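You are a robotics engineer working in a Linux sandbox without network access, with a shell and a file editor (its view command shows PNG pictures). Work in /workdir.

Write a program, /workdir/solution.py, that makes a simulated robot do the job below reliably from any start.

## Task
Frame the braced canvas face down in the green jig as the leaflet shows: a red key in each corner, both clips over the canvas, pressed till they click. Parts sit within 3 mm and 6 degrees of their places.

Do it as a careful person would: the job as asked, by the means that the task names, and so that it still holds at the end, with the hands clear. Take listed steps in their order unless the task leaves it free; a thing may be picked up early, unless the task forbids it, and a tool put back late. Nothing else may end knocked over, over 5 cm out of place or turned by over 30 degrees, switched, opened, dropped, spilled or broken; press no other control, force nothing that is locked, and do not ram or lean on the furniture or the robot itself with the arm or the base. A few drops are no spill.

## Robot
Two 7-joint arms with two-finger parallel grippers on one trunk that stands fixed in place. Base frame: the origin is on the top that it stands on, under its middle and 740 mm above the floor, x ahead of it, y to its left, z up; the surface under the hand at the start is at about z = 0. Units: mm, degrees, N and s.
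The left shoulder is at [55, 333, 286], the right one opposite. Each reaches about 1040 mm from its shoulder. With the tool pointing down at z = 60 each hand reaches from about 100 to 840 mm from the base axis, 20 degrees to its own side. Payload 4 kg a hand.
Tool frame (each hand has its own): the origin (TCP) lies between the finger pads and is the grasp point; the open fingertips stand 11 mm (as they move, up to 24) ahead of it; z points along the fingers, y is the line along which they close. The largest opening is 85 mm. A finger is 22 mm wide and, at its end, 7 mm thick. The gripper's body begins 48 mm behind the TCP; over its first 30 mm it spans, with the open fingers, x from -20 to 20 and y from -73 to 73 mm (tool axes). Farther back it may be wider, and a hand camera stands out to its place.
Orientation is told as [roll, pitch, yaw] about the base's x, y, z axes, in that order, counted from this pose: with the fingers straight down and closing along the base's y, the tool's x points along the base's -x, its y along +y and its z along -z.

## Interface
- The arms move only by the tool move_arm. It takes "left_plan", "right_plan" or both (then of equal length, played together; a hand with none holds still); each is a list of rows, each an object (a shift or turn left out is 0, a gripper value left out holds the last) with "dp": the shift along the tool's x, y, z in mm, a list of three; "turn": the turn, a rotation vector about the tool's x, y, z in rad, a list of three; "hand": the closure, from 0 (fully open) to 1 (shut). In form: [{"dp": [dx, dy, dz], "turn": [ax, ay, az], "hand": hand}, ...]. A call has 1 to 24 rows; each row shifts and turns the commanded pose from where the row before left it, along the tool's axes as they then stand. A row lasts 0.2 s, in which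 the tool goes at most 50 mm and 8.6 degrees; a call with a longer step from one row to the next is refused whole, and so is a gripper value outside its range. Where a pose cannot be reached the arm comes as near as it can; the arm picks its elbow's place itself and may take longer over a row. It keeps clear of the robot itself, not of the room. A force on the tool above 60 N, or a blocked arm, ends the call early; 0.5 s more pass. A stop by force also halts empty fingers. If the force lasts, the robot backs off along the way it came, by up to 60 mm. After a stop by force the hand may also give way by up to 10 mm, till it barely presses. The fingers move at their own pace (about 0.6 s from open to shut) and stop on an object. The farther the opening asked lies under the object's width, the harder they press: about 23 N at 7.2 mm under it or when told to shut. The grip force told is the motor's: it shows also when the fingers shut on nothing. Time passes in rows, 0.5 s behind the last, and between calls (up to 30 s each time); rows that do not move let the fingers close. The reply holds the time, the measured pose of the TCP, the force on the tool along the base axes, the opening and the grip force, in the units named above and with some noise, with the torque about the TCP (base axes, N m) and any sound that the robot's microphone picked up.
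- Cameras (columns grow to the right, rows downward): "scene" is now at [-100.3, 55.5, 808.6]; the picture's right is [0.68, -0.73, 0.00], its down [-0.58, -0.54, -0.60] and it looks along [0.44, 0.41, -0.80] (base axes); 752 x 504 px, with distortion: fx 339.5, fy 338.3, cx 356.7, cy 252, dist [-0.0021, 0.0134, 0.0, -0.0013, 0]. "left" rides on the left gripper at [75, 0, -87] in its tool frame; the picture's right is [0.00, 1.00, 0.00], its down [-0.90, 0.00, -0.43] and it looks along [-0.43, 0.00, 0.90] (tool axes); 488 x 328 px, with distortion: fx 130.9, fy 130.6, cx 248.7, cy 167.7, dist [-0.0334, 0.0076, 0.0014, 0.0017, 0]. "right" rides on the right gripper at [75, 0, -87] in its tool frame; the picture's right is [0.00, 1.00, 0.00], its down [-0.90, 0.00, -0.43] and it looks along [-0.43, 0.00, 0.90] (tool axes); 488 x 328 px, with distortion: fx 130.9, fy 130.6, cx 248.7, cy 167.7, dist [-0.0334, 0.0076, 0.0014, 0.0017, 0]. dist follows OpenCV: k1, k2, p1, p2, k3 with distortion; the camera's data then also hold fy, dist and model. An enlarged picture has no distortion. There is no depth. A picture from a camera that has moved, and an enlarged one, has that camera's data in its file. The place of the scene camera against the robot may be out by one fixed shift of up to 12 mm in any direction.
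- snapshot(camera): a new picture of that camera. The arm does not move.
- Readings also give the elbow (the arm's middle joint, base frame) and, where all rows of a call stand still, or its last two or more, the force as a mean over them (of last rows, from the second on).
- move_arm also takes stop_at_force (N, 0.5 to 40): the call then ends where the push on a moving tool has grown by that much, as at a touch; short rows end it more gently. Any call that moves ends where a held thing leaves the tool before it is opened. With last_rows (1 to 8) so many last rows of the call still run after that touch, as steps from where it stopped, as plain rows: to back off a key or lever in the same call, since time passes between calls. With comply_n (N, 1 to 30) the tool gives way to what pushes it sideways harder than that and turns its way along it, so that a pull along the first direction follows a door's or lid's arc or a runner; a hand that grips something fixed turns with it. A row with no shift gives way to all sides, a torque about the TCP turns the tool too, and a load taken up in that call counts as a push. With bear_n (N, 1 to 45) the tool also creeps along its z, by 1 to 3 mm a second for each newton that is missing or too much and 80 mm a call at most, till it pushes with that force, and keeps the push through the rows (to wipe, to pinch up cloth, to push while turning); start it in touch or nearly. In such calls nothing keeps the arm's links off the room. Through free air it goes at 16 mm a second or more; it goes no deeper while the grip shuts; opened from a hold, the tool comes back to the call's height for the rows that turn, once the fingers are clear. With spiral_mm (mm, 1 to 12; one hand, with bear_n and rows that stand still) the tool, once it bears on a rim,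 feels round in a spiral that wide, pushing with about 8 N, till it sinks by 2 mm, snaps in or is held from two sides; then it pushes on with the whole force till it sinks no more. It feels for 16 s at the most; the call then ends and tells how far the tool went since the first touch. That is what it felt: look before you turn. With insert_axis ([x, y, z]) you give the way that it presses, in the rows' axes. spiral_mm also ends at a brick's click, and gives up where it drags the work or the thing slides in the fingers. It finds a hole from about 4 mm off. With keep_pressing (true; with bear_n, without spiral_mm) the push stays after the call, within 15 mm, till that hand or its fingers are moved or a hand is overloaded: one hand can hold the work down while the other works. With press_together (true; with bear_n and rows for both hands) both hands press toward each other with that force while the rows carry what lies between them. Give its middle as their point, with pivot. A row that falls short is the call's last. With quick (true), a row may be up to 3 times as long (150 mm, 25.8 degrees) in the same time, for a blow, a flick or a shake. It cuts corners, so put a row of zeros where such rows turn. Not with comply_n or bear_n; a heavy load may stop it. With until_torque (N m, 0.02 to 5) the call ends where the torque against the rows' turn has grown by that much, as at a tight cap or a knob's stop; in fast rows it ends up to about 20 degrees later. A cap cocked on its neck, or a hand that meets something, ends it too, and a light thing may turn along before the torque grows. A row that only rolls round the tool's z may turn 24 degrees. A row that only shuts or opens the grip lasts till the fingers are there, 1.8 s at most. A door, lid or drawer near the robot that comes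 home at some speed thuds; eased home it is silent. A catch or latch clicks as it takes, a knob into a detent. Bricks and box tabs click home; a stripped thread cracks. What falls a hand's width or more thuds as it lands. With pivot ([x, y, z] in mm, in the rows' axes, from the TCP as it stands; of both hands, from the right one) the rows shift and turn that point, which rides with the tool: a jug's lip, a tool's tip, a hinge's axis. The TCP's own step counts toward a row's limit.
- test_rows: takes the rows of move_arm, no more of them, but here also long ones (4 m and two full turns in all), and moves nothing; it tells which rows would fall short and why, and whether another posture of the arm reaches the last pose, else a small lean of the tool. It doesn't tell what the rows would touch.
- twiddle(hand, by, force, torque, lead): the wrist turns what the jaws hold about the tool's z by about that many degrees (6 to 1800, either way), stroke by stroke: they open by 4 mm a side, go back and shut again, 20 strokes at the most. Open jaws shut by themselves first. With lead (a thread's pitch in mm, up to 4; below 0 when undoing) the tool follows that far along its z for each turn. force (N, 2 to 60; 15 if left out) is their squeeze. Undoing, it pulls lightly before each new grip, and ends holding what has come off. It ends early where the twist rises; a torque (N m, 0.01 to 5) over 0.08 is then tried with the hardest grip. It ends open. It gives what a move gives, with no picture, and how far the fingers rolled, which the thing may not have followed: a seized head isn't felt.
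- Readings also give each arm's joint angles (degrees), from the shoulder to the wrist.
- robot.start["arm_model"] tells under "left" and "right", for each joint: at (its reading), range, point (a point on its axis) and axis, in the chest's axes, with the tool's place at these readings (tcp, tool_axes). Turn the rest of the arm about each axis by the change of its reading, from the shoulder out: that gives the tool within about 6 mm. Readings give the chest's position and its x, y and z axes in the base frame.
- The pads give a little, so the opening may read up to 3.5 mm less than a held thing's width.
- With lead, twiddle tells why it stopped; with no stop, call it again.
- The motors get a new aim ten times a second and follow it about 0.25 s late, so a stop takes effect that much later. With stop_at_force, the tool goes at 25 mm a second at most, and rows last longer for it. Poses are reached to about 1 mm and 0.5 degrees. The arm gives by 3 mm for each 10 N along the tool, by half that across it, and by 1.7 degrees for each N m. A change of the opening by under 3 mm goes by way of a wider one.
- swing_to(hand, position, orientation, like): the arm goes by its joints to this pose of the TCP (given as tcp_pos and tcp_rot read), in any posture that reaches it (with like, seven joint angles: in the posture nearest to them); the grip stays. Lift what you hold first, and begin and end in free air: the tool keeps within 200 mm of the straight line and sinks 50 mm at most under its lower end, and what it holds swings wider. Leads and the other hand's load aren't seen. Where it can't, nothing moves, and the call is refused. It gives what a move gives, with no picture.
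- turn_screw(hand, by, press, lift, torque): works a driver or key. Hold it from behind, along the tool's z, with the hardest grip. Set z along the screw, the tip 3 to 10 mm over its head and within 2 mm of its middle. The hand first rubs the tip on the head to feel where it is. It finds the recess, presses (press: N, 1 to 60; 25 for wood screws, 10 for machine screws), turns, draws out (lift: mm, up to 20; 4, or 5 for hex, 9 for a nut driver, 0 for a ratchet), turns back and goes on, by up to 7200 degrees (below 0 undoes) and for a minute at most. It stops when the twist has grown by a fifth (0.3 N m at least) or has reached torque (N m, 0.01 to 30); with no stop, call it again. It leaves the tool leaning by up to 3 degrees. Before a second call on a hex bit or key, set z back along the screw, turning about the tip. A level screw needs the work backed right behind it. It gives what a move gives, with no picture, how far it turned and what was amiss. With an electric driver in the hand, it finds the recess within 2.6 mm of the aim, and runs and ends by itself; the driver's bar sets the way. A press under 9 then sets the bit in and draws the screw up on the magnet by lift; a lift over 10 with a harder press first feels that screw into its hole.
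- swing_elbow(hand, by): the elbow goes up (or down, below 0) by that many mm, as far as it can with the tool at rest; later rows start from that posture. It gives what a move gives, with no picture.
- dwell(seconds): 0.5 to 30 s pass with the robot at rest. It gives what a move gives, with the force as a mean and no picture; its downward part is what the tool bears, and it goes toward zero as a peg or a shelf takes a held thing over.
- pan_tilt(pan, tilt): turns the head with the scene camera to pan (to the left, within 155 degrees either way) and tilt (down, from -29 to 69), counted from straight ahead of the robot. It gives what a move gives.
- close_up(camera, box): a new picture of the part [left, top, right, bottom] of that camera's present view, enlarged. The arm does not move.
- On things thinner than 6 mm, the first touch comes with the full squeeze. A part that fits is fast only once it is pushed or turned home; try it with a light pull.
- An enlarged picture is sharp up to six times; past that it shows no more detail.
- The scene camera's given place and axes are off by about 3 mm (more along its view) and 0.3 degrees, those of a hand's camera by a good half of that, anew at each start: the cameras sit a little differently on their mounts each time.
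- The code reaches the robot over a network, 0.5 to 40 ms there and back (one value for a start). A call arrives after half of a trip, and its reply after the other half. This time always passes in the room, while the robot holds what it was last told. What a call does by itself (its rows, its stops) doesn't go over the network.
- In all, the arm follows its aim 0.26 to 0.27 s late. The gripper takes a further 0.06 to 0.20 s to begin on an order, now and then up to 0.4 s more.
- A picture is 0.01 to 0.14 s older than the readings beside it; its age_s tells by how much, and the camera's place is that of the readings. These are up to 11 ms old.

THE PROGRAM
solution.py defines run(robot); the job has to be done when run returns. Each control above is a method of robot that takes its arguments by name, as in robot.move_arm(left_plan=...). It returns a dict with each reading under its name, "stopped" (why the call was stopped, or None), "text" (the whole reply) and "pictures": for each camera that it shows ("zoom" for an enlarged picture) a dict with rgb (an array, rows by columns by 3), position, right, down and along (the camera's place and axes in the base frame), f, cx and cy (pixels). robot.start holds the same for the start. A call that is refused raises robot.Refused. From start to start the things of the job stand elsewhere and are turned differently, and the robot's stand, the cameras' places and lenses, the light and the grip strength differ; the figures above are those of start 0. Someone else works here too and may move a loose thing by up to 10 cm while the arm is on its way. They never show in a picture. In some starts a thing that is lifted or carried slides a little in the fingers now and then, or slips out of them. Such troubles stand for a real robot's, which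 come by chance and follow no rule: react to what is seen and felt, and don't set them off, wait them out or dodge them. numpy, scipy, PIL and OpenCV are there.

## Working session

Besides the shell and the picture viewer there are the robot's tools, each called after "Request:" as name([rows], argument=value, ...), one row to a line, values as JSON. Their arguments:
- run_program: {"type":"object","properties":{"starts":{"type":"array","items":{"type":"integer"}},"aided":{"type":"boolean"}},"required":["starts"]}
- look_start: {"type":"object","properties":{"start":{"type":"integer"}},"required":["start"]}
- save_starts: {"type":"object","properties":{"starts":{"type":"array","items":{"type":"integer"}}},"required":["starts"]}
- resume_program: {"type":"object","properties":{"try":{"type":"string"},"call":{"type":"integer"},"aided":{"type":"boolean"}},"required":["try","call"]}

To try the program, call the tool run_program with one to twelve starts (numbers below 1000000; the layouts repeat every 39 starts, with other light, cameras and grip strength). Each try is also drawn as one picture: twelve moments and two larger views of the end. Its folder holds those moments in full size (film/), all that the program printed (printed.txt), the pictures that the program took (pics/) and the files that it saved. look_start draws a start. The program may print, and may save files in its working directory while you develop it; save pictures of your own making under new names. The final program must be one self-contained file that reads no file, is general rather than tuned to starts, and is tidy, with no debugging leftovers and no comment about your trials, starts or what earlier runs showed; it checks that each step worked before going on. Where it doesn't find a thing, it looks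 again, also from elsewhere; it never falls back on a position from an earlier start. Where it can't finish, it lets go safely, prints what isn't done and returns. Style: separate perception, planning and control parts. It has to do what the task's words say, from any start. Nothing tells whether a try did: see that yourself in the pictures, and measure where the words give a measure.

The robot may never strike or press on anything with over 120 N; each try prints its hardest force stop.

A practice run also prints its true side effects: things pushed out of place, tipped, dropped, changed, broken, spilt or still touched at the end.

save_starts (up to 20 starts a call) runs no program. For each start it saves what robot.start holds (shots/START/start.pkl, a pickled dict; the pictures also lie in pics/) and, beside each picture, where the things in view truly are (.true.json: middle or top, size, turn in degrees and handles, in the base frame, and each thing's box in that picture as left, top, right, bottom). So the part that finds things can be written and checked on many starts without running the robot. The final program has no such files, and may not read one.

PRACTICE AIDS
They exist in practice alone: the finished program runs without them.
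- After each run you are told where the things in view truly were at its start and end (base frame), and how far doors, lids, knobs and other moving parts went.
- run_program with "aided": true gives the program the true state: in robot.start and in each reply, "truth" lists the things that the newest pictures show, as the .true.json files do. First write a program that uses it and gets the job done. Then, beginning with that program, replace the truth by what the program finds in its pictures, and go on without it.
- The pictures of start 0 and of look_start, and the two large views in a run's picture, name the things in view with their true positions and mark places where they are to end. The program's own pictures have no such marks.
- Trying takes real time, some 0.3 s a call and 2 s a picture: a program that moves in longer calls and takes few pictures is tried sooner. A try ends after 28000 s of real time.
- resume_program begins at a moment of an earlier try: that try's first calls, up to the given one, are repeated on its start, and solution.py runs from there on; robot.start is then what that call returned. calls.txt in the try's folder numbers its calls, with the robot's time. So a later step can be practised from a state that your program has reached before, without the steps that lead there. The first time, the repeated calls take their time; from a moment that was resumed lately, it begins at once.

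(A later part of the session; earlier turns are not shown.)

Request:
run_program(starts=[42,173,167,159,81,198])

```text
start 42: the program ran to its end; ended at 1408 s after 666 calls; force stops 0; side effects: none; picture: runs/032_start42/film.png
truly, at the start (base frame, mm): long frame moulding middle [302.0, 198.0, 15.0], turned -14.0 degrees; butterfly key middle [266.0, 489.0, 8.0], turned 46.0 degrees; short frame moulding middle [380.0, -176.0, 11.0], turned -178.0 degrees; long frame moulding middle [300.0, 283.0, 15.0], turned 0.0 degrees; butterfly key middle [135.0, 87.0, 8.0], turned 164.0 degrees; short frame moulding middle [321.0, -249.0, 11.0], turned -174.0 degrees; butterfly key middle [297.0, 408.0, 8.0], turned 65.0 degrees; braced canvas middle [326.0, -420.0, 8.0], turned 9.0 degrees; canvas clip middle [135.0, 341.0, 8.0], turned -154.0 degrees; canvas clip middle [377.0, 434.0, 8.0], turned 20.0 degrees; picture frame leaflet middle [605.0, -46.0, 133.0], turned -88.0 degrees
truly, at the end (base frame, mm): long frame moulding middle [216.0, 0.0, 27.0], turned -90.0 degrees; butterfly key middle [214.0, -108.0, 26.0], turned -44.0 degrees; short frame moulding middle [295.0, -105.0, 23.0], turned 0.0 degrees; long frame moulding middle [374.0, -1.0, 27.0], turned 90.0 degrees; short frame moulding middle [295.0, 104.0, 23.0], turned 180.0 degrees; butterfly key middle [213.0, 107.0, 26.0], turned 45.0 degrees; braced canvas middle [295.0, 0.0, 26.0], turned 90.0 degrees; canvas clip middle [374.0, -34.0, 41.0], turned -125.0 degrees; canvas clip middle [227.0, 0.0, 42.0], turned -89.0 degrees
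[ 522|276] REFUSED swing_to was refused: it found no way there; nothing moved
[ 523|277] REFUSED swing_to was refused: it found no way there; nothing moved
[ 524|278] REFUSED swing_to was refused: it found no way there; nothing moved
[ 524|278] REFUSED swing_to was refused: it found no way there; nothing moved
[ 532|279] REFUSED swing_to was refused: it found no way there; nothing moved
[ 535|280] REFUSED swing_to was refused: it found no way there; nothing moved
[1408|660] END real 1800 cpu 609 pics 331 fitted 10

start 173: the program ran to its end; ended at 514 s after 321 calls; force stops 0; side effects: none; picture: runs/032_start173/film.png
truly, at the start (base frame, mm): long frame moulding middle [262.0, 155.0, 15.0], turned -8.0 degrees; butterfly key middle [574.0, 194.0, 8.0], turned -20.0 degrees; short frame moulding middle [115.0, -182.0, 11.0], turned -42.0 degrees; butterfly key middle [34.0, 136.0, 8.0], turned 81.0 degrees; long frame moulding middle [274.0, 230.0, 15.0], turned 0.0 degrees; butterfly key middle [79.0, 35.0, 8.0], turned 13.0 degrees; short frame moulding middle [291.0, -328.0, 11.0], turned -175.0 degrees; butterfly key middle [406.0, 419.0, 8.0], turned 4.0 degrees; braced canvas middle [321.0, -453.0, 8.0], turned 6.0 degrees; canvas clip middle [184.0, 437.0, 8.0], turned -112.0 degrees; canvas clip middle [253.0, 378.0, 8.0], turned 68.0 degrees; picture frame leaflet middle [576.0, -111.0, 133.0], turned -97.0 degrees
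truly, at the end (base frame, mm): long frame moulding middle [217.0, -50.0, 27.0], turned -90.0 degrees; butterfly key middle [377.0, 57.0, 26.0], turned -45.0 degrees; short frame moulding middle [295.0, -154.0, 23.0], turned 0.0 degrees; butterfly key middle [213.0, 57.0, 26.0], turned 45.0 degrees; long frame moulding middle [374.0, -50.0, 27.0], turned 90.0 degrees; butterfly key middle [213.0, -158.0, 26.0], turned 134.0 degrees; short frame moulding middle [296.0, 54.0, 23.0], turned 180.0 degrees; butterfly key middle [376.0, -158.0, 26.0], turned -135.0 degrees; braced canvas middle [296.0, -49.0, 26.0], turned 90.0 degrees; canvas clip middle [228.0, -50.0, 42.0], turned -90.0 degrees; canvas clip middle [363.0, -50.0, 42.0], turned 89.0 degrees
[ 514|321] The frame is finished.
[ 514|321] END real 647 cpu 121 pics 133 fitted 11

start 167: the program ran to its end; ended at 502 s after 318 calls; force stops 0; side effects: none; picture: runs/032_start167/film.png
truly, at the start (base frame, mm): long frame moulding middle [301.0, 105.0, 15.0], turned 173.0 degrees; butterfly key middle [214.0, 377.0, 8.0], turned -57.0 degrees; short frame moulding middle [267.0, -277.0, 11.0], turned 179.0 degrees; butterfly key middle [96.0, 128.0, 8.0], turned 114.0 degrees; long frame moulding middle [324.0, 231.0, 15.0], turned -12.0 degrees; butterfly key middle [440.0, -10.0, 8.0], turned -115.0 degrees; short frame moulding middle [265.0, -345.0, 11.0], turned -180.0 degrees; butterfly key middle [352.0, 329.0, 8.0], turned 131.0 degrees; braced canvas middle [324.0, -510.0, 8.0], turned 173.0 degrees; canvas clip middle [259.0, 434.0, 8.0], turned -72.0 degrees; canvas clip middle [161.0, 343.0, 8.0], turned 135.0 degrees; picture frame leaflet middle [579.0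, 5.0, 133.0], turned -95.0 degrees; square pot rim middle [230.0, -663.0, 9.0], turned -90.0 degrees
truly, at the end (base frame, mm): long frame moulding middle [374.0, -99.0, 27.0], turned 90.0 degrees; butterfly key middle [213.0, -206.0, 26.0], turned -45.0 degrees; short frame moulding middle [295.0, -203.0, 23.0], turned 0.0 degrees; butterfly key middle [214.0, 8.0, 26.0], turned 44.0 degrees; long frame moulding middle [216.0, -99.0, 27.0], turned -90.0 degrees; butterfly key middle [377.0, -206.0, 26.0], turned -135.0 degrees; short frame moulding middle [296.0, 4.0, 23.0], turned 180.0 degrees; butterfly key middle [377.0, 8.0, 26.0], turned 135.0 degrees; braced canvas middle [294.0, -100.0, 26.0], turned -90.0 degrees; canvas clip middle [227.0, -100.0, 42.0], turned -92.0 degrees; canvas clip middle [363.0, -99.0, 42.0], turned 91.0 degrees
[ 502|318] The frame is finished.
[ 502|318] END real 597 cpu 84 pics 129 fitted 11

start 159: the program ran to its end; ended at 951 s after 496 calls; force stops 0; side effects: none; picture: runs/032_start159/film.png
truly, at the start (base frame, mm): long frame moulding middle [302.0, 198.0, 15.0], turned -14.0 degrees; butterfly key middle [265.0, 489.0, 8.0], turned 46.0 degrees; short frame moulding middle [380.0, -176.0, 11.0], turned -178.0 degrees; long frame moulding middle [300.0, 283.0, 15.0], turned 0.0 degrees; butterfly key middle [135.0, 87.0, 8.0], turned 164.0 degrees; short frame moulding middle [321.0, -249.0, 11.0], turned -174.0 degrees; butterfly key middle [297.0, 408.0, 8.0], turned 65.0 degrees; braced canvas middle [327.0, -420.0, 8.0], turned 9.0 degrees; canvas clip middle [135.0, 341.0, 8.0], turned -154.0 degrees; canvas clip middle [376.0, 434.0, 8.0], turned 20.0 degrees; picture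 frame leaflet middle [605.0, -46.0, 133.0], turned -88.0 degrees
truly, at the end (base frame, mm): long frame moulding middle [216.0, 0.0, 27.0], turned -90.0 degrees; butterfly key middle [377.0, 107.0, 26.0], turned -45.0 degrees; short frame moulding middle [295.0, -104.0, 23.0], turned 0.0 degrees; butterfly key middle [377.0, -108.0, 26.0], turned -135.0 degrees; long frame moulding middle [374.0, -1.0, 27.0], turned 90.0 degrees; butterfly key middle [213.0, -107.0, 26.0], turned 136.0 degrees; short frame moulding middle [295.0, 104.0, 23.0], turned 180.0 degrees; butterfly key middle [213.0, 108.0, 26.0], turned 45.0 degrees; braced canvas middle [294.0, 0.0, 26.0], turned 90.0 degrees; canvas clip middle [363.0, -1.0, 42.0], turned 90.0 degrees; canvas clip middle [227.0, 0.0, 42.0], turned -90.0 degrees
[ 463|253] REFUSED swing_to was refused: it found no way there; nothing moved
[ 468|254] REFUSED swing_to was refused: it found no way there; nothing moved
[ 471|255] REFUSED swing_to was refused: it found no way there; nothing moved
[ 632|309] REFUSED swing_to was refused: it found no way there; nothing moved
[ 632|309] REFUSED swing_to was refused: it found no way there; nothing moved
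[ 632|309] REFUSED swing_to was refused: it found no way there; nothing moved
[ 951|490] The frame is finished.
[ 951|490] END real 1124 cpu 295 pics 195 fitted 11

start 81: the program ran to its end; ended at 671 s after 389 calls; force stops 0; side effects: none; picture: runs/032_start81/film.png
truly, at the start (base frame, mm): long frame moulding middle [302.0, 198.0, 15.0], turned -14.0 degrees; butterfly key middle [266.0, 489.0, 8.0], turned 46.0 degrees; short frame moulding middle [380.0, -176.0, 11.0], turned -178.0 degrees; long frame moulding middle [300.0, 283.0, 15.0], turned 0.0 degrees; butterfly key middle [135.0, 87.0, 8.0], turned 164.0 degrees; short frame moulding middle [321.0, -249.0, 11.0], turned -174.0 degrees; butterfly key middle [297.0, 408.0, 8.0], turned 65.0 degrees; braced canvas middle [326.0, -420.0, 8.0], turned 9.0 degrees; canvas clip middle [135.0, 341.0, 8.0], turned -154.0 degrees; canvas clip middle [377.0, 434.0, 8.0], turned 20.0 degrees; picture frame leaflet middle [605.0, -46.0, 133.0], turned -88.0 degrees
truly, at the end (base frame, mm): long frame moulding middle [216.0, 0.0, 27.0], turned -90.0 degrees; butterfly key middle [376.0, -108.0, 26.0], turned 42.0 degrees; short frame moulding middle [294.0, -104.0, 23.0], turned 0.0 degrees; butterfly key middle [213.0, -107.0, 26.0], turned 134.0 degrees; long frame moulding middle [374.0, -1.0, 27.0], turned 90.0 degrees; butterfly key middle [377.0, 106.0, 26.0], turned 135.0 degrees; short frame moulding middle [295.0, 103.0, 23.0], turned 180.0 degrees; butterfly key middle [213.0, 107.0, 26.0], turned 41.0 degrees; braced canvas middle [294.0, -1.0, 26.0], turned 90.0 degrees; canvas clip middle [363.0, -1.0, 42.0], turned 90.0 degrees; canvas clip middle [227.0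, 0.0, 42.0], turned -90.0 degrees
[ 442|234] REFUSED swing_to was refused: it found no way there; nothing moved
[ 443|235] REFUSED swing_to was refused: it found no way there; nothing moved
[ 444|236] REFUSED swing_to was refused: it found no way there; nothing moved
[ 671|386] The frame is finished.
[ 671|386] END real 757 cpu 133 pics 139 fitted 11

start 198: the program ran to its end; ended at 715 s after 406 calls; force stops 0; side effects: none; picture: runs/032_start198/film.png
truly, at the start (base frame, mm): long frame moulding middle [302.0, 198.0, 15.0], turned -14.0 degrees; butterfly key middle [266.0, 489.0, 8.0], turned 46.0 degrees; short frame moulding middle [380.0, -176.0, 11.0], turned -178.0 degrees; long frame moulding middle [300.0, 283.0, 15.0], turned 0.0 degrees; butterfly key middle [135.0, 87.0, 8.0], turned 164.0 degrees; short frame moulding middle [321.0, -249.0, 11.0], turned -174.0 degrees; butterfly key middle [297.0, 408.0, 8.0], turned 65.0 degrees; braced canvas middle [326.0, -420.0, 8.0], turned 9.0 degrees; canvas clip middle [135.0, 341.0, 8.0], turned -154.0 degrees; canvas clip middle [377.0, 434.0, 8.0], turned 20.0 degrees; picture frame leaflet middle [605.0, -46.0, 133.0], turned -88.0 degrees
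truly, at the end (base frame, mm): long frame moulding middle [217.0, 0.0, 27.0], turned -90.0 degrees; butterfly key middle [378.0, 107.0, 26.0], turned -45.0 degrees; short frame moulding middle [296.0, -104.0, 23.0], turned 0.0 degrees; butterfly key middle [378.0, -107.0, 26.0], turned 44.0 degrees; long frame moulding middle [374.0, 0.0, 27.0], turned 90.0 degrees; butterfly key middle [213.0, -107.0, 26.0], turned 135.0 degrees; short frame moulding middle [296.0, 104.0, 23.0], turned 180.0 degrees; butterfly key middle [215.0, 108.0, 26.0], turned 47.0 degrees; braced canvas middle [295.0, 0.0, 26.0], turned 90.0 degrees; canvas clip middle [363.0, 0.0, 42.0], turned 90.0 degrees; canvas clip middle [228.0, 0.0, 42.0], turned -90.0 degrees
[ 714|406] The frame is finished.
[ 714|406] END real 806 cpu 156 pics 153 fitted 11
```

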